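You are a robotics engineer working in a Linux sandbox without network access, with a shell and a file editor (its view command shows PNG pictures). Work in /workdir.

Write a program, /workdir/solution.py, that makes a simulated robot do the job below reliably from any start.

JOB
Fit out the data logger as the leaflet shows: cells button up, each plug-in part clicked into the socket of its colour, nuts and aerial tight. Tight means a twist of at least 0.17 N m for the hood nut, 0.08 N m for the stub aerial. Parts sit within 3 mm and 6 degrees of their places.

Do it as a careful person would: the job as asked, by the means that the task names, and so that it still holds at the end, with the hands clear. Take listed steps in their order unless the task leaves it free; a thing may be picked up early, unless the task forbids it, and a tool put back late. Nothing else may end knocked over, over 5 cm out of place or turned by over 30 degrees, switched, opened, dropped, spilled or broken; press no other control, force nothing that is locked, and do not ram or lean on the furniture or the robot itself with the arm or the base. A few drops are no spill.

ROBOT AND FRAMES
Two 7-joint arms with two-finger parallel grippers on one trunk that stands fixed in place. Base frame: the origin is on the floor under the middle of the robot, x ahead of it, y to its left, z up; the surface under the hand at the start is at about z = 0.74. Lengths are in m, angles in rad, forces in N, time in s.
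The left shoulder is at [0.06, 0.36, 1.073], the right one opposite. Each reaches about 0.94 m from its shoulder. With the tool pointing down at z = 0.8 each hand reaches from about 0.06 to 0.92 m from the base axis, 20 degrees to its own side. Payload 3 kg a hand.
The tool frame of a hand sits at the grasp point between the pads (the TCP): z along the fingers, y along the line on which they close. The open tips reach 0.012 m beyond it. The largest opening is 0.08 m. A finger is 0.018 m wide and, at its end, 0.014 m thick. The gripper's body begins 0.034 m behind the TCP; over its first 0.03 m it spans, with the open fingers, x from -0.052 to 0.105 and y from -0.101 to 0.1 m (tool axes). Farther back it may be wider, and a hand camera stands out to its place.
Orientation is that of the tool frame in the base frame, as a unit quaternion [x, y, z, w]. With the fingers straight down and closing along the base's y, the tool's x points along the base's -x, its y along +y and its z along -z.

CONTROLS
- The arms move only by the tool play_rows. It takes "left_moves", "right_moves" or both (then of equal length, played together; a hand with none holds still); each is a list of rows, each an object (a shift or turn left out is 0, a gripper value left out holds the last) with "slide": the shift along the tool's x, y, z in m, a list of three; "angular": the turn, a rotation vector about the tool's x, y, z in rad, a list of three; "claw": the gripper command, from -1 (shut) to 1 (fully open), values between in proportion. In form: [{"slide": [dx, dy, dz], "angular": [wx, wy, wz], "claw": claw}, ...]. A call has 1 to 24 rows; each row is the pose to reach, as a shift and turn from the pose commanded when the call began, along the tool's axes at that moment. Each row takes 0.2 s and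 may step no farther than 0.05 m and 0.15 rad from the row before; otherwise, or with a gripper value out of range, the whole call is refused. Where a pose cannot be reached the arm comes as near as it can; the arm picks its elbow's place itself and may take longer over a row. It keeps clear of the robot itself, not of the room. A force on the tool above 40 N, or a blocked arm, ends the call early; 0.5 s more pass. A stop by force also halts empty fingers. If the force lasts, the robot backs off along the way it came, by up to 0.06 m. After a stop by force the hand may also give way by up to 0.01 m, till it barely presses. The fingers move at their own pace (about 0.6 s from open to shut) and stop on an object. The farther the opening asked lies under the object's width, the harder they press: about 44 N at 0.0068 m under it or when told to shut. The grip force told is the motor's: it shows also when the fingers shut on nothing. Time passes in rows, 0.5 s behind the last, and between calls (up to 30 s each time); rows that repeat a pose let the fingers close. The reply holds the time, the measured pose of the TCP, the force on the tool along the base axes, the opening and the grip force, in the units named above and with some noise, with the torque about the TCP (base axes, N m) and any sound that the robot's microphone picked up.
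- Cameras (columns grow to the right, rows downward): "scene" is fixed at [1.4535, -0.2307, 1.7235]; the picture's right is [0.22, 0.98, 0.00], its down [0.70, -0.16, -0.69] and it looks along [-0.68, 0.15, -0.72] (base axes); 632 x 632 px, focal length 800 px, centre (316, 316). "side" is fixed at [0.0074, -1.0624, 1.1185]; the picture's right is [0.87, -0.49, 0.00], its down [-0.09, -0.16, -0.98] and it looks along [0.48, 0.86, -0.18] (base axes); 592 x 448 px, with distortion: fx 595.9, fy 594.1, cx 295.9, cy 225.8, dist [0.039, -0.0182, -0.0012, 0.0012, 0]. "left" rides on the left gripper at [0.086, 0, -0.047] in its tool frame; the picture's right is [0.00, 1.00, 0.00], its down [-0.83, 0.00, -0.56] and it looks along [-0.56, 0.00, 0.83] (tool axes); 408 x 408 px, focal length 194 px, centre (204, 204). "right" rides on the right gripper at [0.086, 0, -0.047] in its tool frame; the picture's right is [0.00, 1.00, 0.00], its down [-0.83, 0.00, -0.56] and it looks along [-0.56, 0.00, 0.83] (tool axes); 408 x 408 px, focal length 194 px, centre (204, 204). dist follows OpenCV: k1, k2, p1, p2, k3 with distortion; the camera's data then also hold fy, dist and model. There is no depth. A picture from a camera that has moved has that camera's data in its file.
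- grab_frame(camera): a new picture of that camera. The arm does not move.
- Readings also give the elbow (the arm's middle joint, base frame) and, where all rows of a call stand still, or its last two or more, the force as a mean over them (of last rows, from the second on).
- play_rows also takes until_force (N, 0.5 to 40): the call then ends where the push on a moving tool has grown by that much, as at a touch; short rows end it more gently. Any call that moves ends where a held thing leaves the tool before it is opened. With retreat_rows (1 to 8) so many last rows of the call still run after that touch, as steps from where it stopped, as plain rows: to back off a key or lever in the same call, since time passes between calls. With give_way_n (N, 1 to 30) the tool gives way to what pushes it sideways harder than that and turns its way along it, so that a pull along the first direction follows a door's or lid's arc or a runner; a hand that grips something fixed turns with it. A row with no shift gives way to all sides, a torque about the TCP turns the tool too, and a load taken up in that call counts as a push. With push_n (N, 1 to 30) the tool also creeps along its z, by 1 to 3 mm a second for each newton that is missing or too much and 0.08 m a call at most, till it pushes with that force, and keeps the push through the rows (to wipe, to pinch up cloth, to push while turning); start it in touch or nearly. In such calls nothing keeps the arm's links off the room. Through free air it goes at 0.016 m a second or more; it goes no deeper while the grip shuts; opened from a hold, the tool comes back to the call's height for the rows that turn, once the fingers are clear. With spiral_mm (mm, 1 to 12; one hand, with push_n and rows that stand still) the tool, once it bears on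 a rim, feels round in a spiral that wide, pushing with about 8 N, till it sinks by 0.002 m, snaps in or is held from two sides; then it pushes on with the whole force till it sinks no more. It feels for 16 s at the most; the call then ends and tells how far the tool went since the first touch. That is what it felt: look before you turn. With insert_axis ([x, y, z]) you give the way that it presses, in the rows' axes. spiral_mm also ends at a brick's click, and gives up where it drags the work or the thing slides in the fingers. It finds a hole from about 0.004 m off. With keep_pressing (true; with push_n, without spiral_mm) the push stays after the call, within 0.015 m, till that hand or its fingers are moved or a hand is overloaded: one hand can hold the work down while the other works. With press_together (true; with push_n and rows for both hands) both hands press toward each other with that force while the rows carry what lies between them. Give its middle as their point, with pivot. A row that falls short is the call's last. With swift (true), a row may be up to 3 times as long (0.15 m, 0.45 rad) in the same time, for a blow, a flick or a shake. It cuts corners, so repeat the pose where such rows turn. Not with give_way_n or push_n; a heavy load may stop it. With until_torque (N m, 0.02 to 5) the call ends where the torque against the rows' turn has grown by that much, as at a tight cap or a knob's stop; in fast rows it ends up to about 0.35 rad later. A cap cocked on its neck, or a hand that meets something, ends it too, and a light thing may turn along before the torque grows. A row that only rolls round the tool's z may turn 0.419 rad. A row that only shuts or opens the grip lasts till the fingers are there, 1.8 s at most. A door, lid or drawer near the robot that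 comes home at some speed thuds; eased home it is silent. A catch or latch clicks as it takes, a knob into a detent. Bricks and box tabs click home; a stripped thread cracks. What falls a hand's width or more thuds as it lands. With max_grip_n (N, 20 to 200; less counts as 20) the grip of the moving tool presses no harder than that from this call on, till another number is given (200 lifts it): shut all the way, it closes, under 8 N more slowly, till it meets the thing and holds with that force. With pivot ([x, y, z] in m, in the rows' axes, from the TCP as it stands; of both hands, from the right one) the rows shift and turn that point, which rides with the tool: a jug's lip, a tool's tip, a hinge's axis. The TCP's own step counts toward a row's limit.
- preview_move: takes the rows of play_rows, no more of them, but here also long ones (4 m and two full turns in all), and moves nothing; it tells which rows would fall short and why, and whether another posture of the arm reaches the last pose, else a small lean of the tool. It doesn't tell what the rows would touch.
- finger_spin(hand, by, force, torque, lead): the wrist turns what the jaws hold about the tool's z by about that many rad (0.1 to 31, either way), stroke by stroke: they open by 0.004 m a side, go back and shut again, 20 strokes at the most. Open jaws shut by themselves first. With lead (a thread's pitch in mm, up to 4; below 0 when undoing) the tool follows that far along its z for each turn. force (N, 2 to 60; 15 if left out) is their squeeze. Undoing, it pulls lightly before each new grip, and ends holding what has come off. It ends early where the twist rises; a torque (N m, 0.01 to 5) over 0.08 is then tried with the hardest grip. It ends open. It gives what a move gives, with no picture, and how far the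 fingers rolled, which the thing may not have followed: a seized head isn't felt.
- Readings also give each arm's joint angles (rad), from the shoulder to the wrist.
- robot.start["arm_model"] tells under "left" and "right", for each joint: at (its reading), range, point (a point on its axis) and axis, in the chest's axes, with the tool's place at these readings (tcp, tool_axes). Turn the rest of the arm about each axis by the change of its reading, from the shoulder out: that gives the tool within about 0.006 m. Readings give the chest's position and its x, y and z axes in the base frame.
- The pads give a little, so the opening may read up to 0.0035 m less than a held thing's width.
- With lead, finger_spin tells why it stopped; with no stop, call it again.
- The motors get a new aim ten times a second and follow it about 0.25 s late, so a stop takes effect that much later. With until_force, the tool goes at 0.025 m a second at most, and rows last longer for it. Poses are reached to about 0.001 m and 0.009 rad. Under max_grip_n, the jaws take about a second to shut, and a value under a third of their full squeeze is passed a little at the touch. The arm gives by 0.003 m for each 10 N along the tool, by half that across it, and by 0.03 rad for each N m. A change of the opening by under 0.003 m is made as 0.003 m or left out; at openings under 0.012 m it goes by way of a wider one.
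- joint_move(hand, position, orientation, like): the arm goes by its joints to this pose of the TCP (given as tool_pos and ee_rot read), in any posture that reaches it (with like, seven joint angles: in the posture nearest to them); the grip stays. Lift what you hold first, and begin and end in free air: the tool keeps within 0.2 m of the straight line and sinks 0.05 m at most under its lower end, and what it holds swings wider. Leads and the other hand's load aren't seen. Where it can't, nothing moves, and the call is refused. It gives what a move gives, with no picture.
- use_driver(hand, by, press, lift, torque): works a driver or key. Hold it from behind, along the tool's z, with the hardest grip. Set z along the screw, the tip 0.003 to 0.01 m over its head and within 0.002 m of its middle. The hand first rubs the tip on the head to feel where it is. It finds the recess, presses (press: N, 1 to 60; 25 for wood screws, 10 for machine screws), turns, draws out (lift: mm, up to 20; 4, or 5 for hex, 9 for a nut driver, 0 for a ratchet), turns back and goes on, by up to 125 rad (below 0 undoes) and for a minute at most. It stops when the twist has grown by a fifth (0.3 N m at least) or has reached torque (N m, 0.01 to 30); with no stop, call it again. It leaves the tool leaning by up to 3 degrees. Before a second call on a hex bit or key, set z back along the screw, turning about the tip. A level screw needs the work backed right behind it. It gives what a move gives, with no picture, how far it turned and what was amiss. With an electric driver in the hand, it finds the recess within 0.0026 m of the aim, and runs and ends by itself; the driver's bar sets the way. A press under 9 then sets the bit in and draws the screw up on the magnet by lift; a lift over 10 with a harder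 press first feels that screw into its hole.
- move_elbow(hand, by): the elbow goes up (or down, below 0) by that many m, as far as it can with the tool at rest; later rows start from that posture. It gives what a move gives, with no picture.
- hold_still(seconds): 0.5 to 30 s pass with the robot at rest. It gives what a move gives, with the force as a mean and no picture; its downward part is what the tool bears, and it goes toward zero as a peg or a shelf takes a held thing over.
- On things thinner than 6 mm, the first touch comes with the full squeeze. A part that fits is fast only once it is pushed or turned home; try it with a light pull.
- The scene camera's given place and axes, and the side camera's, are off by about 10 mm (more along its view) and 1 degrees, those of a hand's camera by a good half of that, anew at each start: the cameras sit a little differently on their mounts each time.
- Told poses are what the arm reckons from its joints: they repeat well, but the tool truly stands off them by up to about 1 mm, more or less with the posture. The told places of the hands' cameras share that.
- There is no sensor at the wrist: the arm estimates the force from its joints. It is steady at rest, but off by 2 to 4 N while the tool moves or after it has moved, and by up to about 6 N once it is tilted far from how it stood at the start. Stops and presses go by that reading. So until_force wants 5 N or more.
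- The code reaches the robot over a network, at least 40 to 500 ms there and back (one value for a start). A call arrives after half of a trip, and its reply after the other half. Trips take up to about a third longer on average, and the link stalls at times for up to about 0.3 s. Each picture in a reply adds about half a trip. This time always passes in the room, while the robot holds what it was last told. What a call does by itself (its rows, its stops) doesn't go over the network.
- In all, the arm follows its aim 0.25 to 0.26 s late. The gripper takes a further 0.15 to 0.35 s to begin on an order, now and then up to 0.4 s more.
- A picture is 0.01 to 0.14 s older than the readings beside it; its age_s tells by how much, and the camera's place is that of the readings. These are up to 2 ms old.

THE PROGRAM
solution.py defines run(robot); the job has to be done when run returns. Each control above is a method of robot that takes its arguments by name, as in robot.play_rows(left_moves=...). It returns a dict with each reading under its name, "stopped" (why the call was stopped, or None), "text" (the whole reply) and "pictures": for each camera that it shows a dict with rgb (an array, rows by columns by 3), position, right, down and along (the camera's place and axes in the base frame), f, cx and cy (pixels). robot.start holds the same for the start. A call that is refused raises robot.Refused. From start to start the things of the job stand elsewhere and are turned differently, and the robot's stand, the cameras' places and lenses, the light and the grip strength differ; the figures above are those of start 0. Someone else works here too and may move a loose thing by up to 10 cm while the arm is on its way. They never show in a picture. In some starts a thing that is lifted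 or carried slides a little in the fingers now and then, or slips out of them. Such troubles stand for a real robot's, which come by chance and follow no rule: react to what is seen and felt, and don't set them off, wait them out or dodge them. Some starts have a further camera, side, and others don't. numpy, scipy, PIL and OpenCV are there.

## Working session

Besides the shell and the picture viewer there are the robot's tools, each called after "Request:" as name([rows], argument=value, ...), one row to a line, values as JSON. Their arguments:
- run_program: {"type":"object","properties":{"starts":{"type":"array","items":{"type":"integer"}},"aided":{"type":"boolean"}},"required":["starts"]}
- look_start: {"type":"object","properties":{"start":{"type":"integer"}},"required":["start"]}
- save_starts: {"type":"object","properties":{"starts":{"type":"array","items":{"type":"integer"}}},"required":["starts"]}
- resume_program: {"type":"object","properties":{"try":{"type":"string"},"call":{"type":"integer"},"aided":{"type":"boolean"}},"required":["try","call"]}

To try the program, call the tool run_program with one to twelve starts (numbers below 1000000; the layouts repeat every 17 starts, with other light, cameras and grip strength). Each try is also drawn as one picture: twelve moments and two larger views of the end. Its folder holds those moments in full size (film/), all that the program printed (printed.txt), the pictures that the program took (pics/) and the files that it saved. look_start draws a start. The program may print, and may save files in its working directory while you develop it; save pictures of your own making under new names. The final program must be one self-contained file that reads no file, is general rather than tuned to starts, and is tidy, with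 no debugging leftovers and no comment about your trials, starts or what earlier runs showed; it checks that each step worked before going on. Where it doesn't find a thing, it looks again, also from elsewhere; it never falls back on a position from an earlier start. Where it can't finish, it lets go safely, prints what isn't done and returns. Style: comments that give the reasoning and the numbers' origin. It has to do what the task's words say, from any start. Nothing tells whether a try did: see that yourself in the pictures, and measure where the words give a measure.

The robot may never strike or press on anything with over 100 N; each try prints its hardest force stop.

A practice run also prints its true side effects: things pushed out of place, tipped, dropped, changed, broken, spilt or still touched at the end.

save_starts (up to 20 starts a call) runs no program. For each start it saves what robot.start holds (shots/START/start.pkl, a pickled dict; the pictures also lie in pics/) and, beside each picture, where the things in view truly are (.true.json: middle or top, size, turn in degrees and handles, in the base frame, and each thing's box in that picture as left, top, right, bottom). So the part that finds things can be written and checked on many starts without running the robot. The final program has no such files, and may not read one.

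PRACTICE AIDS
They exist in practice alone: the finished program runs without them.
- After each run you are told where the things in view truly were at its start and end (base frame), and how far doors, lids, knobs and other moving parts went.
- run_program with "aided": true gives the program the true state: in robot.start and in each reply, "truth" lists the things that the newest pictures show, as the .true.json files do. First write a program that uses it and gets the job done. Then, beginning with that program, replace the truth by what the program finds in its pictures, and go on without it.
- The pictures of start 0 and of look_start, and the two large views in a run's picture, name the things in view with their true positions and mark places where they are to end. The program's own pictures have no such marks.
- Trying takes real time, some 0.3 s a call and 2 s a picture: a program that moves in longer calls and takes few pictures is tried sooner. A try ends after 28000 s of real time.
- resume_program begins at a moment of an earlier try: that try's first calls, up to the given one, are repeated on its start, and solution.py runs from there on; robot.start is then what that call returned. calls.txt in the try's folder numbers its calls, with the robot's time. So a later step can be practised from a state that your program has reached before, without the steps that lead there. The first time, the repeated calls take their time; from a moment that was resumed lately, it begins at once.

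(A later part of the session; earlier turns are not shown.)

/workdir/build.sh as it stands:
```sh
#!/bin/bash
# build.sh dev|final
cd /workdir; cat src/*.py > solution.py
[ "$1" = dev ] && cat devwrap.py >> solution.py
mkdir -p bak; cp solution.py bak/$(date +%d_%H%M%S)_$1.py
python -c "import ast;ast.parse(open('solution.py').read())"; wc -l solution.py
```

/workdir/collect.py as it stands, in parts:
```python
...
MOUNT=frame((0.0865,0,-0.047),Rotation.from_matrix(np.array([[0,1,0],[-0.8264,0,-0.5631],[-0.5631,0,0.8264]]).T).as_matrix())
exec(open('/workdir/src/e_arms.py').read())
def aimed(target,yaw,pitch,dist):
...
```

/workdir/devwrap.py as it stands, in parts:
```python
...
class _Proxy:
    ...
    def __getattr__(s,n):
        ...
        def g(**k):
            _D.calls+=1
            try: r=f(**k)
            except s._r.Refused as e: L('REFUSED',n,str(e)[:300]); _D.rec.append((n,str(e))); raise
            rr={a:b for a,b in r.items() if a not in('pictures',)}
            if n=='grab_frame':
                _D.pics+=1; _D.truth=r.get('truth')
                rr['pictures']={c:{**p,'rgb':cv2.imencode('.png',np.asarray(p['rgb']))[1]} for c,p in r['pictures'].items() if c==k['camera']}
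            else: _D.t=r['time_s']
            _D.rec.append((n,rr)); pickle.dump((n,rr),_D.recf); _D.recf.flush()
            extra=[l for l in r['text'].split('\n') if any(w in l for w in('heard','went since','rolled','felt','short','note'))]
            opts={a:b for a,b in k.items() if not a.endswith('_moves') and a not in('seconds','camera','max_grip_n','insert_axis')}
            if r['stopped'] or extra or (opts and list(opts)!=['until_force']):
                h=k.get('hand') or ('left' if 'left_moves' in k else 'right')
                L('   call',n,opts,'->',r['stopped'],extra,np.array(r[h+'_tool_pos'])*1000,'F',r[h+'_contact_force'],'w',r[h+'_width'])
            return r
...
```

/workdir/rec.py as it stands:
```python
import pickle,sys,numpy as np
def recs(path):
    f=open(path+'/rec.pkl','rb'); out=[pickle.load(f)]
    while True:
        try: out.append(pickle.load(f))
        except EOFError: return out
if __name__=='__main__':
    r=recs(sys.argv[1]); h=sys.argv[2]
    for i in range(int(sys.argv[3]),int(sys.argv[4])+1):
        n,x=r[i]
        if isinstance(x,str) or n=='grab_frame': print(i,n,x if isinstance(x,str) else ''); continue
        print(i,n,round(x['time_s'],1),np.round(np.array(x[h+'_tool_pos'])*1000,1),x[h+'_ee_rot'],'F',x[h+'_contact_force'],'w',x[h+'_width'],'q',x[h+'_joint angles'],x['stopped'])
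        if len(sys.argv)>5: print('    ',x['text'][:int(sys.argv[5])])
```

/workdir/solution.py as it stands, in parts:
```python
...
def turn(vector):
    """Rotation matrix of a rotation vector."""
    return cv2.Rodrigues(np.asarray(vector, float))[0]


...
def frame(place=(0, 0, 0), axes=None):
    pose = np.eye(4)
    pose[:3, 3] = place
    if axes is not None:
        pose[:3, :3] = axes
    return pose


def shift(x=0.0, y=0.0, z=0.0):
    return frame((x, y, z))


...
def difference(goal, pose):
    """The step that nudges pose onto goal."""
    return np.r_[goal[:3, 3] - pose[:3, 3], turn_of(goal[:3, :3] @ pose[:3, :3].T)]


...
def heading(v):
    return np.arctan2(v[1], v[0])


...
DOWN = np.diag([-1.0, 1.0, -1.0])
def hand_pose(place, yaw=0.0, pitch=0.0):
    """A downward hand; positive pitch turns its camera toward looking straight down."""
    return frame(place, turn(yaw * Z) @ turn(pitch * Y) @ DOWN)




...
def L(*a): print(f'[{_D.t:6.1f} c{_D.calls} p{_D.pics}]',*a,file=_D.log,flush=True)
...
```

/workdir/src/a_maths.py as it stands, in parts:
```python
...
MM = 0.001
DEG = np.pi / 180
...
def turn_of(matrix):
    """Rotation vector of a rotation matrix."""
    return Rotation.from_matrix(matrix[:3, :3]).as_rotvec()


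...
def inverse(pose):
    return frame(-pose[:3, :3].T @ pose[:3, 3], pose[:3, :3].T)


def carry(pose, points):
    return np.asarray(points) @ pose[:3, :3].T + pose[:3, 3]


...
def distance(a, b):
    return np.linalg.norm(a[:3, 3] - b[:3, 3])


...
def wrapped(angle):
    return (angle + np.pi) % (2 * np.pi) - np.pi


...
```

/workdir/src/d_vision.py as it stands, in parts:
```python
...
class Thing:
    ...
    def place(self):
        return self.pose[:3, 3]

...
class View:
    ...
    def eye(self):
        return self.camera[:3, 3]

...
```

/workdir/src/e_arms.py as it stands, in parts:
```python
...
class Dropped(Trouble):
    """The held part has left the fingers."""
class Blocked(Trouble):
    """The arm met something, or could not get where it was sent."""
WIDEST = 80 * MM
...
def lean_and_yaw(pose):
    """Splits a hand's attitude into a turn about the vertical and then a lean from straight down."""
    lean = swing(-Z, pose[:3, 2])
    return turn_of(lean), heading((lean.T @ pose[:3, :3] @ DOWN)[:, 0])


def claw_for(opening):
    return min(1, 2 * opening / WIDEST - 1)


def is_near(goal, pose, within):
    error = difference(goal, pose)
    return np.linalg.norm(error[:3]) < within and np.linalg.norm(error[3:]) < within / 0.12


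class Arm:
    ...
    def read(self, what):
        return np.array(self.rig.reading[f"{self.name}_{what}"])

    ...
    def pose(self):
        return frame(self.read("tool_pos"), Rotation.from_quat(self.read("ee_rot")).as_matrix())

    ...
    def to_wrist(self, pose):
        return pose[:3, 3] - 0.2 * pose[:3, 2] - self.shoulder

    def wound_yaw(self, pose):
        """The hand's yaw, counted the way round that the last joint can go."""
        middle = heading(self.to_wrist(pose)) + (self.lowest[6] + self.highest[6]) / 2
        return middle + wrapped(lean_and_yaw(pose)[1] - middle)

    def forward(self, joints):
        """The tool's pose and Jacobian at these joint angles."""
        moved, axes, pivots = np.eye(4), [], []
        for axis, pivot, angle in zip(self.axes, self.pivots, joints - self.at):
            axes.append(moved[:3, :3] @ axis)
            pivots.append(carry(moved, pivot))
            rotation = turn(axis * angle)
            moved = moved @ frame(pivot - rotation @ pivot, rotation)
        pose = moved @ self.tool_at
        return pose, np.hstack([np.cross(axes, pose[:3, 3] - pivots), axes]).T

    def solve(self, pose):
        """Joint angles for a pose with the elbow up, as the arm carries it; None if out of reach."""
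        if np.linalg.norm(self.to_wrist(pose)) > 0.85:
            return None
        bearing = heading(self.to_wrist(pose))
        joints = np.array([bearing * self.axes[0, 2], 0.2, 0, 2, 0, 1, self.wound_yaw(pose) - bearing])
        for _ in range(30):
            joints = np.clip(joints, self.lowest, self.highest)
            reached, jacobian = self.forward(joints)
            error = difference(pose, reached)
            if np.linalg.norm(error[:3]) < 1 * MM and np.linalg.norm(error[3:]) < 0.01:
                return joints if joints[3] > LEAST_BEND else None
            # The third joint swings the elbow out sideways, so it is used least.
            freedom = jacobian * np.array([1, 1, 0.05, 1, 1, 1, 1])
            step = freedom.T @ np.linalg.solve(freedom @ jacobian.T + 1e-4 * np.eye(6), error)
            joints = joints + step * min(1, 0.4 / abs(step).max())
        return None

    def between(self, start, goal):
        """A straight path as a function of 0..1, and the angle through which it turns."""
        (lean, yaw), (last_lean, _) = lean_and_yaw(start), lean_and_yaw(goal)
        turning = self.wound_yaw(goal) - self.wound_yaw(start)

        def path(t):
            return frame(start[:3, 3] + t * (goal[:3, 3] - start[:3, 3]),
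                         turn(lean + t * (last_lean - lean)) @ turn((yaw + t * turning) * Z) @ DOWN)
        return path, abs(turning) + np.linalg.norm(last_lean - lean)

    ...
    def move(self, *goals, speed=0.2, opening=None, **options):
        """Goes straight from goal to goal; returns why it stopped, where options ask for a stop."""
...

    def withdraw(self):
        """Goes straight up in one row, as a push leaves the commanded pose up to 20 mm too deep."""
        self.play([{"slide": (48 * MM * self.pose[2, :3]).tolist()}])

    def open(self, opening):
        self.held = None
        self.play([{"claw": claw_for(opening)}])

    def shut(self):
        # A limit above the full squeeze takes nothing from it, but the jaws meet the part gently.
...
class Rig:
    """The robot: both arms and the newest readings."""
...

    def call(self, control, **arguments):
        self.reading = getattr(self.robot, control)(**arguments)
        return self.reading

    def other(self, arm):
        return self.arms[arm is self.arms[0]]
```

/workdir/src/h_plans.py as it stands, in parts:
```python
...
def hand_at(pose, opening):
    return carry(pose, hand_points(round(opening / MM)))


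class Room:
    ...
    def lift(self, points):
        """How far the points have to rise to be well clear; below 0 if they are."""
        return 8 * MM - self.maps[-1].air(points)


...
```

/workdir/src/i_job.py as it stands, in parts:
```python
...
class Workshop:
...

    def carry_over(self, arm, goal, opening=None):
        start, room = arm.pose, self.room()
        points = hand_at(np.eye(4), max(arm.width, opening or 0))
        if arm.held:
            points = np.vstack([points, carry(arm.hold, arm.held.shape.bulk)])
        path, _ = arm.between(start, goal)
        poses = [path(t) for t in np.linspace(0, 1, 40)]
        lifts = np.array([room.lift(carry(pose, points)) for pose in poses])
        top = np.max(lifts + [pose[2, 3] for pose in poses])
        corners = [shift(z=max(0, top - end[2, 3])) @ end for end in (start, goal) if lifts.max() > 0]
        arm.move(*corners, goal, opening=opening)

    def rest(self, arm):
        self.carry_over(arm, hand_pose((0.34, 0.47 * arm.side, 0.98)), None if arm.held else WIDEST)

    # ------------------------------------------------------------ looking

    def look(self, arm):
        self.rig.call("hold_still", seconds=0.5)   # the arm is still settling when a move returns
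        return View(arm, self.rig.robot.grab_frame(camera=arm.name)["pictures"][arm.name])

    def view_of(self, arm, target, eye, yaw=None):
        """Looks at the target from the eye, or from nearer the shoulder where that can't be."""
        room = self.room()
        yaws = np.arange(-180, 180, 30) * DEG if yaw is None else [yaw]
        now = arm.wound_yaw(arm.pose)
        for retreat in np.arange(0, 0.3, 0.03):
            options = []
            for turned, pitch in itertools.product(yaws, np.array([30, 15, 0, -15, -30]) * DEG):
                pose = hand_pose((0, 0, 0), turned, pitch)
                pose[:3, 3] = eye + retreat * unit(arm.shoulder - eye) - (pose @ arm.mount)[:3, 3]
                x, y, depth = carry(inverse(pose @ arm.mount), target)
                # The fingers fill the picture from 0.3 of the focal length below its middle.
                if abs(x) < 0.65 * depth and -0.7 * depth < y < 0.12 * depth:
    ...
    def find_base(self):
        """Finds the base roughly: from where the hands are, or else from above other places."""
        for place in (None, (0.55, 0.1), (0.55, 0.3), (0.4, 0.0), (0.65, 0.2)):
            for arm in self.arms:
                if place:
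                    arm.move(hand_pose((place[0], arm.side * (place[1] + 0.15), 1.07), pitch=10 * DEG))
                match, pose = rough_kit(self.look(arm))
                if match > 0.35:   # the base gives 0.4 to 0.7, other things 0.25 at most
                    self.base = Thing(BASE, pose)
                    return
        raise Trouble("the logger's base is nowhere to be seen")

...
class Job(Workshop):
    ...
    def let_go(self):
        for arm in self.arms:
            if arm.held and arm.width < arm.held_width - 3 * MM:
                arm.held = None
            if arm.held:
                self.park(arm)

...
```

```bash
cd /workdir; cat > lg.sh <<'EOF'
#!/bin/bash
# lg.sh RUN START [from-call] [lines]: log without the survey lists
grep -v '^\[[^]]*\]       [a-z]' runs/$1_start$2/log.txt | awk -v c=${3:-0} '{ if (match($0,/ c[0-9]+ /)) n=substr($0,RSTART+2,RLENGTH-3)+0; if (n>=c) print }' | sed 's/  */ /g; s/hand out of reach, approached as far as the arm can//' | cut -c1-${W:-230} | head -${4:-60}
EOF
chmod +x lg.sh; ./lg.sh 012 2 0 14; echo; ./lg.sh 012 5 0 26; echo; ./lg.sh 012 9 0 75
```

```text
[ 25.6 c15 p5] calibrate left 4 [-4. -2.7 11.9 -0.9 0.3 -8. ] [660.2 90.1 750.3]
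[ 53.5 c28 p9] calibrate right 4 [-0.2 -0.6 -0.2 -4. -0.3 0.6] [660. 90.6 750.3]
[ 111.8 c60 p19] survey 17 of 17
[ 111.8 c60 p19] STEP cell 1 cpu 27
[ 150.7 c64 p20] call play_rows {} -> None ['right : row 20 (row 20: joint 7 at its end (1 is at the shoulder); short by 0.005 m and 0.14 rad)'] [ 785.6 -110.9 867. ] F [-0.4, 1.5, -0.2] w 0.08
[ 151.9 c65 p20] call play_rows {} -> None ['right : row 1 (row 1: joint 7 at its end (1 is at the shoulder); short by 0.004 m and 0.122 rad)'] [ 785.9 -111.7 866.7] F [-0.4, 1.8, 0.0] w 0.08
[ 151.9 c65 p20] TROUBLE in travel : the right arm fell short
[ 206.0 c97 p30] survey 17 of 17
[ 206.0 c97 p30] STEP cell 1 cpu 47
[ 236.9 c101 p31] call play_rows {} -> None ['right : row 20 (row 20: joint 7 at its end (1 is at the shoulder); short by 0.005 m and 0.14 rad)'] [ 785. -111.8 866.3] F [1.8, 1.7, 1.8] w 0.08
[ 238.0 c102 p31] call play_rows {} -> None ['right : row 1 (row 1: joint 7 at its end (1 is at the shoulder); short by 0.004 m and 0.122 rad)'] [ 785. -111.9 866.2] F [1.9, 1.6, 1.7] w 0.08
[ 238.0 c102 p31] TROUBLE in travel : the right arm fell short
[ 292.6 c134 p41] survey 17 of 17
[ 292.6 c134 p41] STEP cell 1 cpu 67

[ 25.4 c15 p5] calibrate left 4 [ 7.8 -4.2 -4.4 -9.5 4.6 7.7] [610. 89.9 750.5]
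[ 51.4 c28 p9] calibrate right 4 [ 6.3 -0.1 -8.5 2.6 -4.6 -0.4] [609.7 89.9 750.1]
[ 106.6 c60 p19] survey 17 of 17
[ 106.6 c60 p19] STEP cell 1 cpu 28
[ 153.2 c69 p22] inspect 3 cell [ 764.6 -130. 773.8] q 0.53 ERR [-0.4 0. -1.2] tilt 0/0 moved 1.6
[ 153.2 c69 p22] pick cell right fit cost 1.0/0.0 yaw 44 lean 0 w 26/35 at [ 764.6 -130. 794.8]
[ 160.2 c72 p23] track cell moved [ 3.7 0.2 0.1 -0. 0. 0.1] q -0.63 ERR [ 15.3 -62.8 -1.1] tilt 0/0
[ 160.2 c72 p23] TROUBLE in pick : the cell seems to have moved
[ 266.1 c124 p39] call play_rows {} -> None ['right : row 19 (row 19: joint 7 at its end (1 is at the shoulder); short by 0.004 m and 0.175 rad)'] [ 743.1 -106.9 924.6] F [0.9, -1.5, 1.7] w 0.0799
[ 266.1 c124 p39] TROUBLE in travel : the right arm fell short
[ 369.9 c176 p55] call play_rows {} -> None ['right : row 18 (row 18: joint 7 at its end (1 is at the shoulder); short by 0.002 m and 0.052 rad)'] [ 742.5 -106.2 924.9] F [0.4, 0.8, 1.3] w 0.0799
[ 369.9 c176 p55] TROUBLE in travel : the right arm fell short
[ 474.2 c228 p71] call play_rows {} -> None ['right : row 19 (row 19: joint 7 at its end (1 is at the shoulder); short by 0.005 m and 0.175 rad)'] [ 742.8 -106.9 925. ] F [1.0, 0.6, 0.0] w 0.0799
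[ 474.2 c228 p71] TROUBLE in travel : the right arm fell short
[ 579.3 c280 p87] call play_rows {} -> None ['right : row 19 (row 19: joint 7 at its end (1 is at the shoulder); short by 0.005 m and 0.175 rad)'] [ 742.8 -107.6 924.9] F [1.3, -0.5, 0.7] w 0.0799
[ 579.3 c280 p87] TROUBLE in travel : the right arm fell short
[ 631.3 c312 p97] survey 17 of 17
[ 631.3 c312 p97] STEP cell 1 cpu 109
[ 659.7 c316 p98] call play_rows {} -> None ['right : row 15 (row 15: joint 7 at its end (1 is at the shoulder); short by 0.005 m and 0.14 rad)'] [ 713.7 -104.5 851.9] F [0.1, -0.4, -0.1] w 0.0799
[ 659.7 c316 p98] TROUBLE in travel : the right arm fell short
[ 764.2 c368 p114] call play_rows {} -> None ['right : row 18 (row 18: joint 7 at its end (1 is at the shoulder); short by 0.002 m and 0.052 rad)'] [ 743.1 -106.7 924.9] F [0.7, 0.4, 0.9] w 0.0799
[ 764.2 c368 p114] TROUBLE in travel : the right arm fell short
[ 818.2 c400 p124] survey 17 of 17
[ 818.2 c400 p124] STEP cell 1 cpu 143
[ 845.9 c404 p125] call play_rows {} -> None ['right : row 15 (row 15: joint 7 at its end (1 is at the shoulder); short by 0.006 m and 0.14 rad)'] [ 713.7 -103.6 852.1] F [0.3, -0.8, -0.3] w 0.0799
[ 845.9 c404 p125] TROUBLE in travel : the right arm fell short

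[ 21.8 c14 p5] calibrate left 4 [ 3.3 6.6 8.1 -3.9 -2.1 6. ] [610.1 40.2 750.2]
[ 47.7 c27 p9] calibrate right 4 [ 5.5 5.6 -6.3 -7.2 3.1 -15. ] [610.7 39.9 750. ]
[ 99.1 c59 p19] survey 17 of 17
[ 99.1 c59 p19] STEP cell 1 cpu 27
[ 142.6 c68 p22] inspect 3 cell [ 765.5 -180.2 773.7] q 0.51 ERR [ 0.5 -0.2 -1.3] tilt 0/0 moved 1.4
[ 142.6 c68 p22] pick cell right fit cost 0.5/0.0 yaw 38 lean 0 w 26/35 at [ 765.5 -180.2 794.7]
[ 148.9 c71 p23] track cell moved [ 0.1 0.3 -0.4 0. -0. -0.1] q 0.52 ERR [ 0.6 0.1 -1.8] tilt 0/0
[ 156.1 c75 p23] picked w 0.0249
[ 161.3 c78 p24] track cell moved [-1.2 -0. 0.7 -0.2 -0.3 0. ] q 0.53 ERR [ 0.6 1.6 -2.4] tilt 0/1
[ 161.3 c78 p24] track cell moved [-1.2 -0. 0.7 -0.2 -0.1 0. ] q 0.53 ERR [ 0.6 1.5 -2.5] tilt 0/1
[ 168.6 c81 p24] call play_rows {'push_n': 28} -> None [] [647.5 121.8 800.3] F [-6.6, -2.1, 27.8] w 0.0246
[ 168.6 c81 p24] press: before [-0.1 0.8 -0.8] after [ 1.4 3.4 -5.1]
[ 173.4 c85 p25] track cell moved [ 1.4 0.7 -1.6 -0.7 0.2 0.1] q 0.22 ERR [ 0.7 0.5 -2. ] tilt 1/0
[ 173.4 c85 p25] FITTED cell 1 [ 1.4 0.7 -1.6]
[ 173.4 c85 p25] STEP cell 2 cpu 33
[ 192.5 c94 p28] inspect 3 cell [ 765.5 -125.2 773.8] q 0.52 ERR [ 0.5 -0.2 -1.2] tilt 0/0 moved 0.5
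[ 192.5 c94 p28] pick cell right fit cost 0.2/0.0 yaw 38 lean 0 w 26/35 at [ 765.5 -125.2 794.8]
[ 198.6 c97 p29] track cell moved [-0. 0.7 -0.5 0. -0. -0.1] q 0.51 ERR [ 0.5 0.4 -1.7] tilt 0/0
[ 205.9 c101 p29] picked w 0.0249
[ 210.4 c104 p30] track cell moved [-1.5 -0. 0.4 -0.3 -0.6 -0. ] q 0.43 ERR [ 1.7 0.9 -2.2] tilt 1/0
[ 210.4 c104 p30] track cell moved [-1.4 -0. 0.4 -0.2 -0.2 -0. ] q 0.43 ERR [ 1.7 0.8 -2.2] tilt 0/0
[ 217.7 c107 p30] call play_rows {'push_n': 28} -> None [] [648.2 83.1 800.5] F [-6.5, 1.2, 28.6] w 0.0252
[ 217.7 c107 p30] press: before [ 0.6 0.3 -1.5] after [ 2.6 4.3 -4.5]
[ 222.7 c111 p31] track cell moved [ 0.5 -0.2 -1.1 -1.7 1. 0.1] q 0.14 ERR [ 0.1 -0.2 -1.5] tilt 2/0
[ 222.7 c111 p31] FITTED cell 2 [ 0.5 -0.2 -1.1]
[ 222.7 c111 p31] STEP cell 3 cpu 38
[ 239.0 c120 p34] inspect 3 cell [ 777.6 -316.4 773.9] q 0.38 ERR [ 0.6 -0.4 -1.1] tilt 0/0 moved 1.5
[ 239.0 c120 p34] pick cell right fit cost 0.0/0.0 yaw 33 lean 0 w 26/35 at [ 777.6 -316.4 794.9]
[ 244.9 c123 p35] track cell moved [ 0.3 0.5 -0.5 0. -0. 0.1] q 0.52 ERR [ 0.9 0.1 -1.6] tilt 0/0
[ 252.0 c127 p35] picked w 0.0252
[ 257.4 c130 p36] track cell moved [-1.2 -0.2 1. 0.1 -0.5 -0. ] q 0.45 ERR [ 1. 1.6 -2.1] tilt 1/1
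[ 257.4 c130 p36] track cell moved [-1.1 -0.2 0.9 0.1 -0.2 -0. ] q 0.44 ERR [ 1. 1.4 -2. ] tilt 0/1
[ 264.5 c133 p36] call play_rows {'push_n': 28} -> None [] [648.5 41.4 802.1] F [-2.4, 0.3, 27.1] w 0.0252
[ 264.5 c133 p36] press: before [ 0.5 0.8 -0.6] after [ 2.7 2.6 -3.4]
[ 268.9 c137 p37] track cell moved [ 0.5 -0.2 -1.4 -0.7 0.5 0.1] q 0.14 ERR [ 0.1 -0.4 -1.8] tilt 1/0
[ 268.9 c137 p37] FITTED cell 3 [ 0.5 -0.2 -1.4]
[ 268.9 c137 p37] STEP cell 4 cpu 42
[ 284.3 c146 p40] inspect 3 cell [ 819.6 -236.7 763.9] q 0.32 ERR [-0.4 0.3 -1.1] tilt 0/0 moved 1.5
[ 284.3 c146 p40] pick cell right fit cost 0.0/0.0 yaw 35 lean 0 w 26/35 at [ 819.6 -236.7 784.9]
[ 293.0 c149 p41] track cell moved [ 1. -0. -0.6 0. -0. 1.1] q 0.47 ERR [ 0.6 0.3 -1.7] tilt 0/0
[ 300.3 c153 p41] picked w 0.0249
[ 304.6 c156 p42] track cell moved [-1.4 -0.1 1.3 -0.1 -0.5 -0. ] q 0.48 ERR [ 0.8 1.5 -1.6] tilt 1/0
[ 304.6 c156 p42] track cell moved [-1.2 -0.1 1.2 -0.1 -0.1 -0. ] q 0.48 ERR [ 0.7 1.3 -1.5] tilt 0/0
[ 311.9 c159 p42] call play_rows {'push_n': 28} -> None [] [648.2 1.7 801.2] F [-5.3, -0.4, 26.7] w 0.0246
[ 311.9 c159 p42] press: before [ 0.1 0.5 -0.2] after [ 2.4 3.1 -4.8]
[ 316.6 c163 p43] track cell moved [ 0.6 -0.1 -1.2 -1.4 0.8 0.1] q 0.13 ERR [ 0.3 -1.3 -1.4] tilt 2/0
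[ 316.6 c163 p43] FITTED cell 4 [ 0.6 -0.1 -1.2]
[ 316.6 c163 p43] STEP desiccant canister cpu 44
[ 330.7 c172 p46] inspect 3 desiccant canister [ 727.3 -345.2 749.1] q 0.55 ERR [ 0.3 -1. -0.9] tilt 90/90 moved 0.3
[ 330.7 c172 p46] pick desiccant canister right give cost 3.9/1.8 yaw 86 lean 15 w 20/29 at [ 728.1 -333.4 756.3]
[ 335.9 c175 p47] track desiccant canister moved [-0.3 0.1 -0.2 -0. -0. 0.5] q 0.50 ERR [ 0.1 -0.9 -1.1] tilt 90/90
[ 343.2 c179 p47] picked w 0.0183
[ 362.5 c187 p49] track desiccant canister moved [-0.9 -0.2 0.7 0. 1.4 -0.2] q 0.39 ERR [ 1.2 1.3 -1.3] tilt 51/53
[ 362.5 c187 p49] track desiccant canister moved [-0.9 -0.2 0.4 0. 0.3 -0.1] q 0.39 ERR [ 1.1 1.1 -1.1] tilt 53/53
[ 373.0 c193 p49] handed over w 0.0186
[ 380.8 c195 p49] call play_rows {} -> None ['left : row 10 (row 10: joint 1 at its end (1 is at the shoulder); short by 0.005 m and 0.017 rad)'] [644.3 -37. 821.6] F [-1.5, 0.4, 1.3] w 0.0186
[ 382.2 c197 p50] track desiccant canister moved [-3.4 -0. 0.6 -0. -2.3 -0. ] q 0.31 ERR [-0.1 -2.2 -0.8] tilt 3/1
[ 382.2 c197 p50] track desiccant canister moved [-1.8 -0. 0.2 0.1 -0.1 0. ] q 0.27 ERR [ 0.3 -0.7 -0.4] tilt 1/1
[ 384.3 c198 p50] call play_rows {} -> None ['left : row 2 (row 2: joint 1, 2 at its end (1 is at the shoulder); short by 0.006 m and 0.017 rad)'] [644.5 -36.3 819. ] F [-1.5, -0.5, 0.9] w 0.0186
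[ 384.3 c198 p50] TROUBLE in fit : the left arm fell short
[ 390.5 c199 p50] call play_rows {} -> None ['left : row 24 (row 24: joint 1, 7 at its end (1 is at the shoulder); short by 0.008 m and 0.087 rad)'] [432.3 54.4 831.7] F [-1.3, 0.4, 0.9] w 0.0186
[ 391.6 c200 p50] call play_rows {} -> None ['left : row 1 (row 1: joint 1, 7 at its end (1 is at the shoulder); short by 0.004 m and 0.052 rad)'] [431.6 55. 832.5] F [-1.2, -1.2, 0.2] w 0.0186
[ 391.6 c200 p50] TROUBLE in travel : the left arm fell short
[ 392.7 c201 p50] call play_rows {} -> None ['left : row 1 (row 1: joint 1, 7 at its end (1 is at the shoulder); short by 0.007 m and 0.035 rad)'] [431.4 56.3 831.8] F [-2.2, -0.4, 0.7] w 0.0186
[ 392.7 c201 p50] TROUBLE in travel : the left arm fell short
[ 393.8 c202 p50] call play_rows {} -> None ['left : row 1 (row 1: joint 1, 7 at its end (1 is at the shoulder); short by 0.006 m and 0.035 rad)'] [430.5 57.2 831.5] F [-0.3, 0.6, 1.4] w 0.0186
[ 393.8 c202 p50] TROUBLE in travel : the left arm fell short
[ 395.0 c203 p50] call play_rows {} -> None ['left : row 1 (row 1: joint 1, 7 at its end (1 is at the shoulder); short by 0.006 m and 0.035 rad)'] [430.1 58.1 830.1] F [-0.2, 1.0, 1.3] w 0.0186
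[ 395.0 c203 p50] TROUBLE in travel : the left arm fell short
[ 396.1 c204 p50] call play_rows {} -> None ['left : row 1 (row 1: joint 1, 7 at its end (1 is at the shoulder); short by 0.006 m and 0.035 rad)'] [429.3 58.7 829.5] F [-1.1, -0.1, 0.9] w 0.0186
[ 396.1 c204 p50] TROUBLE in travel : the left arm fell short
[ 397.3 c205 p50] call play_rows {} -> None ['left : row 1 (row 1: joint 1, 7 at its end (1 is at the shoulder); short by 0.006 m and 0.017 rad)'] [429.3 59.8 829.4] F [0.0, -1.1, 0.3] w 0.0186
[ 397.3 c205 p50] TROUBLE in travel : the left arm fell short
[ 398.6 c206 p50] call play_rows {} -> None ['left : row 1 (row 1: joint 1, 7 at its end (1 is at the shoulder); short by 0.012 m and 0.052 rad)'] [428.8 60.5 828.1] F [-0.3, -0.7, 0.5] w 0.0186
[ 398.6 c206 p50] TROUBLE in travel : the left arm fell short
```

```bash
cd /workdir; cat > jq.py <<'EOF'
from lib import *
from rec import recs
r=recs(sys.argv[1]); h=sys.argv[2]
class Rb: start=r[0]
rig=Rig(Rb); a=rig.arms[h=='right']; last=None
for i in range(int(sys.argv[3]),int(sys.argv[4])+1):
    n,x=r[i]
    if isinstance(x,str) or n!='play_rows': continue
    rig.reading=x; q=a.read('joint angles')
    if last is not None and abs(q-last).max()<0.15: continue
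    last=q; l,y=lean_and_yaw(a.pose)
    print(i,np.round(a.pose[:3,3]*1000),f'yaw {a.wound_yaw(a.pose)/DEG:.0f} lean {np.linalg.norm(l)/DEG:.0f}',q,a.solve(a.pose))
EOF
python jq.py runs/012_start2 right 15 66; python jq.py runs/012_start9 left 1 199
```

```text
16 [ 339. -470.  980.] yaw 0 lean 0 [-0.19 -0.69 -0.21  2.95 -0.18  0.89 -0.24] [-0.37 -0.68 -0.    2.95 -0.    0.88 -0.37]
17 [659. 104. 923.] yaw 100 lean 0 [ 0.52  0.84  0.21  1.2  -0.18  1.12 -1.  ] [ 0.64  0.83  0.03  1.2  -0.03  1.11 -1.07]
20 [672. 103. 924.] yaw 50 lean 0 [ 0.6   0.88  0.07  1.11 -0.06  1.16 -0.2 ] [ 0.64  0.88  0.01  1.11 -0.    1.16 -0.22]
23 [670.  78. 923.] yaw -50 lean 0 [ 0.76  0.81 -0.21  1.25  0.17  1.09  1.42] [ 0.65  0.8  -0.04  1.26  0.04  1.08  1.48]
26 [676.  90. 922.] yaw 0 lean 0 [ 0.69  0.85 -0.09  1.16  0.07  1.13  0.6 ] [ 0.64  0.85 -0.02  1.16  0.01  1.13  0.62]
29 [ 340. -469.  982.] yaw -0 lean 0 [ 0.08 -0.76 -0.51  2.93 -0.43  0.95 -0.04] [-0.37 -0.68 -0.    2.95 -0.01  0.88 -0.36]
43 [534. -88. 933.] yaw 0 lean 0 [ 0.61  0.18 -0.09  2.22  0.03  0.74  0.5 ] [ 0.53  0.18 -0.01  2.22  0.01  0.74  0.51]
46 [686. -89. 933.] yaw 0 lean 0 [ 0.53  0.56 -0.14  1.65  0.09  0.95  0.35] [ 0.42  0.55 -0.01  1.65  0.    0.95  0.4 ]
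49 [ 846. -108.  955.] yaw -0 lean 15 [ 0.42  0.93 -0.17  1.03  0.06  0.94  0.31] [ 0.33  0.92 -0.01  1.03 -0.09  0.94  0.37]
52 [ 836. -268.  934.] yaw 0 lean 0 [ 0.19  0.95 -0.13  0.97  0.11  1.23  0.07] [ 0.12  0.94 -0.    0.97  0.    1.23  0.11]
55 [ 686. -278.  933.] yaw -0 lean 0 [ 0.3   0.41 -0.18  1.89  0.1   0.85  0.07] [ 0.13  0.41 -0.    1.89  0.01  0.85  0.13]
58 [ 536. -279.  932.] yaw -0 lean 0 [ 0.35  0.02 -0.18  2.44  0.    0.68  0.17] [ 0.17  0.02 -0.    2.44 -0.    0.68  0.18]
61 [850. -67. 878.] yaw 0 lean 15 [ 0.43  1.13 -0.12  0.85  0.01  0.92  0.39] [ 0.38  1.12 -0.02  0.86 -0.1   0.91  0.42]
64 [ 786. -111.  867.] yaw -126 lean 4 [ 1.04  1.51 -1.47  1.18  1.48  1.43  2.07] None
3 [613.  14. 923.] yaw -100 lean 0 [ 0.29  0.5   0.3   1.8  -0.19  0.87 -1.07] [ 0.56  0.48 -0.    1.8  -0.    0.86 -1.19]
6 [626.  17. 922.] yaw -50 lean 0 [ 0.41  0.51  0.15  1.76 -0.1   0.88 -0.27] [ 0.54  0.5   0.    1.76  0.    0.88 -0.33]
9 [629.  41. 922.] yaw 50 lean 0 [ 0.63  0.48 -0.13  1.8   0.08  0.87  1.34] [0.51 0.48 0.   1.8  0.   0.87 1.39]
12 [632.  29. 923.] yaw -0 lean 0 [ 0.51  0.5   0.02  1.76 -0.01  0.88  0.53] [0.52 0.5  0.   1.76 0.   0.88 0.52]
15 [340. 469. 978.] yaw 0 lean 0 [-0.03 -0.72 -0.39  2.94 -0.33  0.9  -0.13] [-0.37 -0.67  0.    2.95  0.    0.87 -0.37]
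29 [668. 334. 941.] yaw 0 lean 0 [ 0.27  0.34 -0.24  1.98  0.1   0.83 -0.03] [ 0.04  0.33 -0.    1.98 -0.    0.83  0.05]
32 [567. 272. 940.] yaw 0 lean 0 [ 0.38  0.09 -0.2   2.33  0.02  0.72  0.16] [ 0.17  0.09 -0.    2.33 -0.    0.72  0.18]
35 [719.  61. 941.] yaw -0 lean 0 [ 0.52  0.68 -0.12  1.42  0.09  1.05  0.37] [0.42 0.68 0.   1.42 0.   1.05 0.41]
38 [450.  80. 940.] yaw 0 lean 0 [ 0.69  0.   -0.06  2.45 -0.01  0.69  0.63] [ 0.62  0.   -0.    2.45 -0.01  0.69  0.63]
41 [338. 469. 980.] yaw 0 lean 0 [ 0.1  -0.77 -0.55  2.94 -0.46  0.95 -0.03] [-0.37 -0.69  0.    2.96  0.    0.87 -0.37]
182 [415. 153. 910.] yaw -94 lean 53 [ 1.71 -0.96 -1.73  2.89 -0.22  0.05 -1.53] [ 0.29 -0.08  0.01  2.75  1.58  0.83 -2.7 ]
183 [415.  62. 908.] yaw -94 lean 53 [ 2.12 -0.91 -1.79  2.8  -0.13 -0.17 -1.42] [ 0.55  0.01  0.01  2.63  1.79  0.7  -2.68]
189 [420.  27. 882.] yaw -94 lean 53 [ 2.34 -0.94 -1.92  2.71 -0.11 -0.26 -1.43] [ 0.61  0.15  0.02  2.53  1.9   0.67 -2.76]
192 [416.  67. 913.] yaw -94 lean 52 [ 2.09 -0.9  -1.77  2.81 -0.14 -0.15 -1.41] [ 0.54 -0.01  0.01  2.64  1.77  0.7  -2.67]
195 [644. -37. 822.] yaw -104 lean 1 [ 2.86 -1.67 -1.58  1.45 -1.67  1.54 -0.65] [ 0.6   0.79  0.    1.55  0.01  0.79 -1.23]
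199 [432.  54. 832.] yaw 51 lean 0 [ 2.85 -0.45 -2.25  2.42 -0.7   0.54  2.06] [0.69 0.27 0.   2.46 0.02 0.42 1.56]
```

```bash
cd /workdir; python - <<'EOF'
p='src/e_arms.py'; s=open(p).read()
s=s.replace("middle = heading(self.to_wrist(pose)) + (self.lowest[6] + self.highest[6]) / 2","middle = heading(self.to_wrist(pose)) + self.side * (self.lowest[6] + self.highest[6]) / 2")
s=s.replace("joints = np.array([bearing * self.axes[0, 2], 0.2, 0, 2, 0, 1, self.wound_yaw(pose) - bearing])","joints = np.array([-self.side * bearing, 0.2, 0, 2, 0, 1, self.side * (self.wound_yaw(pose) - bearing)])")
open(p,'w').write(s)
EOF
cat src/*.py > solution.py; cat >> solution.py <<'EOF'
def run(robot):
    np.set_printoptions(precision=2,suppress=True,linewidth=170)
    rig=Rig(robot); L,R=rig.arms
    print(L.axes[0],R.axes[0])
    def jm(a,pose):
        like=a.solve(pose); q0=a.read('joint angles'); t=rig.reading['time_s']
        if like is None: print('no ik'); return
        try: r=rig.call('joint_move',hand=a.name,position=pose[:3,3].tolist(),orientation=Rotation.from_matrix(pose[:3,:3]).as_quat().tolist(),like=like.tolist())
        except robot.Refused as e: print('REF',e); return
        ex=[l for l in r['text'].split('\n') if not l.startswith(('left','right','chest','time_s'))]
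        print(f"dt {r['time_s']-t:.1f} dq {abs(like-q0).max():.2f}",a.read('joint angles')-like,difference(pose,a.pose)*1000,r['stopped'],ex)
    jm(R,hand_pose((0.34,-0.47,0.98)))
    jm(L,hand_pose((0.34,0.47,0.98)))
    jm(L,hand_pose((0.36,0.47,0.98)))
    H=frame((0.42,0.06,0.95),turn(-53*DEG*X)@turn(-94*DEG*Z)@DOWN)
    jm(L,H); print(L.read('joint angles'))
    L.move(H@shift(z=0.05)); print(L.read('joint angles'))
    jm(L,hand_pose((0.64,-0.04,0.92),-1.8))
    jm(L,hand_pose((0.64,-0.04,0.92),1.0))
    jm(L,hand_pose((0.34,0.47,0.98)))
    H=frame((0.42,-0.06,0.95),turn(53*DEG*X)@turn(0*DEG*Z)@DOWN)
    jm(R,H); print(R.read('joint angles'))
    jm(R,hand_pose((0.78,-0.3,0.92),3.0))
    jm(R,hand_pose((0.78,-0.3,0.92),-1.5))
    jm(R,hand_pose((0.45,-0.2,0.90),0))
    R.move(hand_pose((0.6,0.0,0.92),2.0)); print(R.read('joint angles'))
    t=rig.reading['time_s']; r=rig.call('move_elbow',hand='right',by=0.2); print(r['time_s']-t,R.read('joint angles'),difference(hand_pose((0.6,0.0,0.92),2.0),R.pose)*1000,r['text'][-200:])
EOF
```

```text
(no output)
```

Request:
run_program(starts=[2], aided=true)

```text
start 2: the program ran to its end; ended at 47 s after 14 calls; force stops 0; side effects: none; picture: runs/013_start2/film.png
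truly, at the start (base frame, m): lithium cell middle [0.815, -0.075, 0.775], turned -90.0 degrees; lithium cell middle [0.815, -0.13, 0.775], turned -90.0 degrees; lithium cell middle [0.886, -0.162, 0.765], turned -160.0 degrees; lithium cell middle [0.875, -0.283, 0.765], turned 30.0 degrees; desiccant canister middle [0.734, -0.143, 0.768], turned 155.0 degrees; circuit board middle [0.807, 0.09, 0.768], turned -90.0 degrees; logger hood middle [0.7, 0.327, 0.797], turned 5.0 degrees; terminal plug middle [0.598, -0.336, 0.746], turned -6.0 degrees; terminal plug middle [0.549, -0.173, 0.756], turned 153.0 degrees; terminal plug middle [0.634, -0.086, 0.756], turned -113.0 degrees; terminal plug middle [0.587, -0.088, 0.756], turned -180.0 degrees; blade fuse middle [0.462, -0.196, 0.746], turned -179.0 degrees; memory module middle [0.519, -0.238, 0.746], turned -39.0 degrees; radio module middle [0.692, -0.118, 0.756], turned -13.0 degrees; hood nut middle [0.78, -0.252, 0.76], turned -18.0 degrees; hood nut middle [0.697, -0.215, 0.76], turned -158.0 degrees
truly, at the end (base frame, m): lithium cell middle [0.815, -0.075, 0.775], turned -90.0 degrees; lithium cell middle [0.815, -0.13, 0.775], turned -90.0 degrees; lithium cell middle [0.886, -0.162, 0.765], turned -160.0 degrees; lithium cell middle [0.875, -0.283, 0.765], turned 30.0 degrees; desiccant canister middle [0.734, -0.143, 0.768], turned 155.0 degrees; circuit board middle [0.807, 0.09, 0.768], turned -90.0 degrees; logger hood middle [0.7, 0.327, 0.797], turned 5.0 degrees; terminal plug middle [0.598, -0.336, 0.746], turned -6.0 degrees; terminal plug middle [0.549, -0.173, 0.756], turned 153.0 degrees; terminal plug middle [0.634, -0.086, 0.756], turned -113.0 degrees; terminal plug middle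 [0.587, -0.088, 0.756], turned -180.0 degrees; blade fuse middle [0.462, -0.196, 0.746], turned -179.0 degrees; memory module middle [0.519, -0.238, 0.746], turned -39.0 degrees; radio module middle [0.692, -0.118, 0.756], turned -13.0 degrees; hood nut middle [0.78, -0.252, 0.76], turned -18.0 degrees; hood nut middle [0.697, -0.215, 0.76], turned -158.0 degrees
[ 0.  0. -1.] [0. 0. 1.]
dt 1.7 dq 0.55 [ 0.01 -0.   -0.01  0.   -0.01 -0.    0.01] [ 0.3  0.1 -0.3  2.   2.   4. ] None []
dt 2.7 dq 0.86 [ 0.01 -0.   -0.01  0.   -0.01 -0.   -0.  ] [ 0.2 -0.6 -0.2  2.   6.   4. ] None []
dt 1.2 dq 0.08 [ 0. -0. -0. -0.  0. -0. -0.] [-0.4  0.4 -0.3  0.   2.   4. ] None []
dt 3.9 dq 2.07 [-0.09 -0.    0.09 -0.    0.01  0.01  0.  ] [-0.2  -0.1  -0.5   0.4  -3.31 -3.36] None []
[ 0.42 -0.08  0.1   2.62  1.56  0.77 -2.42]
[ 0.47  0.07  0.15  2.53  1.7   0.71 -2.52]
dt 3.5 dq 1.70 [-0.02  0.    0.02 -0.   -0.02  0.    0.01] [ 0.    0.    0.8  -3.13 -2.49  3.36] None []
dt 5.0 dq 2.79 [ 0.02 -0.   -0.02  0.    0.01 -0.   -0.01] [ 0.   -0.4  -0.1  -0.96  1.75  1.15] None []
dt 3.8 dq 1.97 [ 0.01 -0.   -0.01 -0.   -0.01  0.    0.01] [0.7 0.  0.  0.  0.  0. ] None []
dt 3.2 dq 1.56 [-0.13  0.    0.13 -0.    0.    0.01 -0.01] [-0.5  -0.1   0.2   2.2   3.58 -2.69] None []
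[ 0.38 -0.07  0.14  2.62  1.56  0.77 -0.79]
dt 4.1 dq 2.13 [-0.01  0.    0.02 -0.01 -0.01  0.01  0.  ] [ 0.2   0.2   0.4  -4.41 -5.7  -1.54] None []
dt 7.1 dq 4.50 [ 0.02 -0.   -0.03 -0.    0.02  0.   -0.01] [ 0.5   0.    0.2   4.29 -1.26 -1.36] None []
dt 3.2 dq 1.22 [-0.05 -0.    0.05  0.    0.   -0.   -0.  ] [ 0.5  0.   0.1  2.   2.  -2. ] None []
[ 0.38  0.48  0.23  1.81 -0.13  0.86 -1.33]
1.1999999999999957 [ 0.38  0.48  0.23  1.81 -0.13  0.86 -1.33] [-0.6   0.8  -0.4  -3.84 -2.28 -1.08] t_elbow: [0.2561, -0.262, 1.3161]
right hand out of reach, approached as far as the arm can: row 1
chest position: [0.0, -0.0001, 1.073]
chest axes: [[1.0, 0.0, 0.0], [0.0, 1.0, 0.0], [0.0, 0.0, 1.0]]
```

```bash
cd /workdir; python - <<'EOF'
p='src/e_arms.py'; s=open(p).read()
s=s.replace('''    def solve(self, pose):
        """Joint angles for a pose with the elbow up, as the arm carries it; None if out of reach."""
''','''    def solve(self, pose):
        """Joint angles for a pose with the elbow up; None if it is out of reach."""
''')
a=s.index('    def wound_yaw(self, pose)'); b=s.index('    def forward(')
s=s[:a]+'''    def wound_yaw(self, pose):
        """The hand's yaw, counted the way round that the last joint can go."""
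        middle = heading(self.to_wrist(pose)) + self.side * (self.lowest[6] + self.highest[6]) / 2
        return middle + wrapped(lean_and_yaw(pose)[1] - middle)

'''+s[b:]
a=s.index('    def between(self'); b=s.index('    def withdraw(')
s=s[:a]+'''    def call(self, control, **arguments):
        """Gives why the call was stopped, if it was; raises if the held part has gone."""
        why = self.rig.call(control, **arguments)["stopped"]
        if self.held and self.width < self.held_width - 3 * MM:
            name, self.held = self.held.name, None
            raise Dropped(f"the {name} left the fingers")
        return why

    def play(self, rows, **options):
        """Plays rows; only where options ask for a stop is a stop no trouble."""
        why = self.call("play_rows", **{f"{self.name}_moves": rows}, **options)
        if why and not options:
            raise Blocked(why)
        return why

    def move(self, goal, speed=0.2, **options):
        """Goes straight to a goal nearby; gives why it stopped, where options ask for a stop."""
        for _ in range(2):
            way = inverse(self.pose) @ goal
            slide, angular = way[:3, 3], turn_of(way)
            # Rows take 0.2 s and may turn 0.15 rad; the first and the last are half as long.
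            count = min(23, int(max(np.linalg.norm(slide) / (0.2 * speed), np.linalg.norm(angular) / 0.1)) + 1)
            why = self.play([dict(slide=(t * slide).tolist(), angular=(t * angular).tolist())
                             for t in np.r_[(np.arange(count) + 0.5) / count, 1]], **options)
            if options or is_near(goal, self.pose, 4 * MM):
                return why
        raise Blocked(f"the {self.name} arm fell short")

    def swing_to(self, goal):
        """Goes by the joints into the elbow-up posture; over long ways, rows let the elbow drift."""
        joints = self.solve(goal)
        if joints is None:
            raise Blocked(f"the {self.name} arm can't reach so far")
        try:
            why = self.call("joint_move", hand=self.name, position=goal[:3, 3].tolist(), like=joints.tolist(),
                            orientation=Rotation.from_matrix(goal[:3, :3]).as_quat().tolist())
        except self.rig.robot.Refused as refusal:
            why = str(refusal)
        if why:
            raise Blocked(why)

'''+s[b:]
s=s.replace('''        self.held = None
        self.play([{"claw": claw_for(opening)}])
''','''        self.held = None
        if abs(opening - self.width) > 2 * MM:
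            self.play([{"claw": min(1, 2 * opening / WIDEST - 1)}])
''')
a=s.index('def claw_for'); b=s.index('def is_near')
s=s[:a]+s[b:]
open(p,'w').write(s)

p='src/i_job.py'; s=open(p).read()
a=s.index('    def carry_over('); b=s.index('    def rest(')
s=s[:a]+'''    def carry_over(self, arm, goal, opening=None):
        """Rises, swings across and sinks; the swing's two ends go up until its whole arc is clear."""
        start, room = arm.pose, self.room()
        points = hand_at(np.eye(4), max(arm.width, opening or 0))
        if arm.held:
            points = np.vstack([points, carry(arm.hold, arm.held.shape.bulk)])
        ends = [start, goal]
        for _ in range(8):
            postures = [arm.solve(end) for end in ends]
            if postures[1] is None:
                raise Blocked(f"the {arm.name} arm has no clear way")
            if postures[0] is None or ends[0] is start:
                postures[0] = arm.read("joint angles")
            shares = np.linspace(0, 1, 40)
            lifts = np.array([room.lift(carry(arm.forward(joints)[0], points))
                              for joints in np.linspace(*postures, len(shares))])
            if lifts.max() < 0:
                break
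            # Each end rises by what is missing near it.
            ends = [shift(z=np.max((lifts + 4 * MM) * np.minimum(2 * near, 1), initial=0)) @ end
                    for end, near in zip(ends, (1 - shares, shares))]
        else:
            raise Blocked(f"the {arm.name} arm has no clear way")
        if distance(ends[0], start) > 1 * MM:
            arm.move(ends[0])
        if opening:
            arm.open(opening)
        if not is_near(ends[1], arm.pose, 2 * MM):
            arm.swing_to(ends[1])
        if distance(ends[1], goal) > 1 * MM:
            arm.move(goal)

'''+s[b:]
s=s.replace("arm.move(hand_pose((place[0], arm.side * (place[1] + 0.15), 1.07), pitch=10 * DEG))","arm.swing_to(hand_pose((place[0], arm.side * (place[1] + 0.15), 1.07), pitch=10 * DEG))")
s=s.replace('''            if arm.held and arm.width < arm.held_width - 3 * MM:
                arm.held = None
''','')
open(p,'w').write(s)
p='devwrap.py'; s=open(p).read()
s=s.replace("a not in('seconds','camera','max_grip_n','insert_axis')","a not in('seconds','camera','max_grip_n','insert_axis','position','orientation','like')")
s=s.replace("(opts and list(opts)!=['until_force'])","(opts and list(opts) not in(['until_force'],['hand']))")
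open(p,'w').write(s)
EOF
grep -n "between\|claw_for\|opening=" src/*.py | grep -v '"""\|#'; ./build.sh dev
```

```text
src/a_maths.py:67:def angle_between(a, b):
src/a_maths.py:73:    return turn(unit(np.cross(a, b)) * angle_between(a, b))
src/i_job.py:56:    def travel(self, arm, goal, opening=None):
src/i_job.py:64:    def carry_over(self, arm, goal, opening=None):
src/i_job.py:465:        off, tilt = distance(part.pose, seat), angle_between(part.pose[:3, 2], seat[:3, 2])
1929 solution.py
```

```bash
cd /workdir; sed -i 's/if postures\[0\] is None or ends\[0\] is start:/if postures[0] is None:/' src/i_job.py; ./build.sh dev
```

```text
1929 solution.py
```

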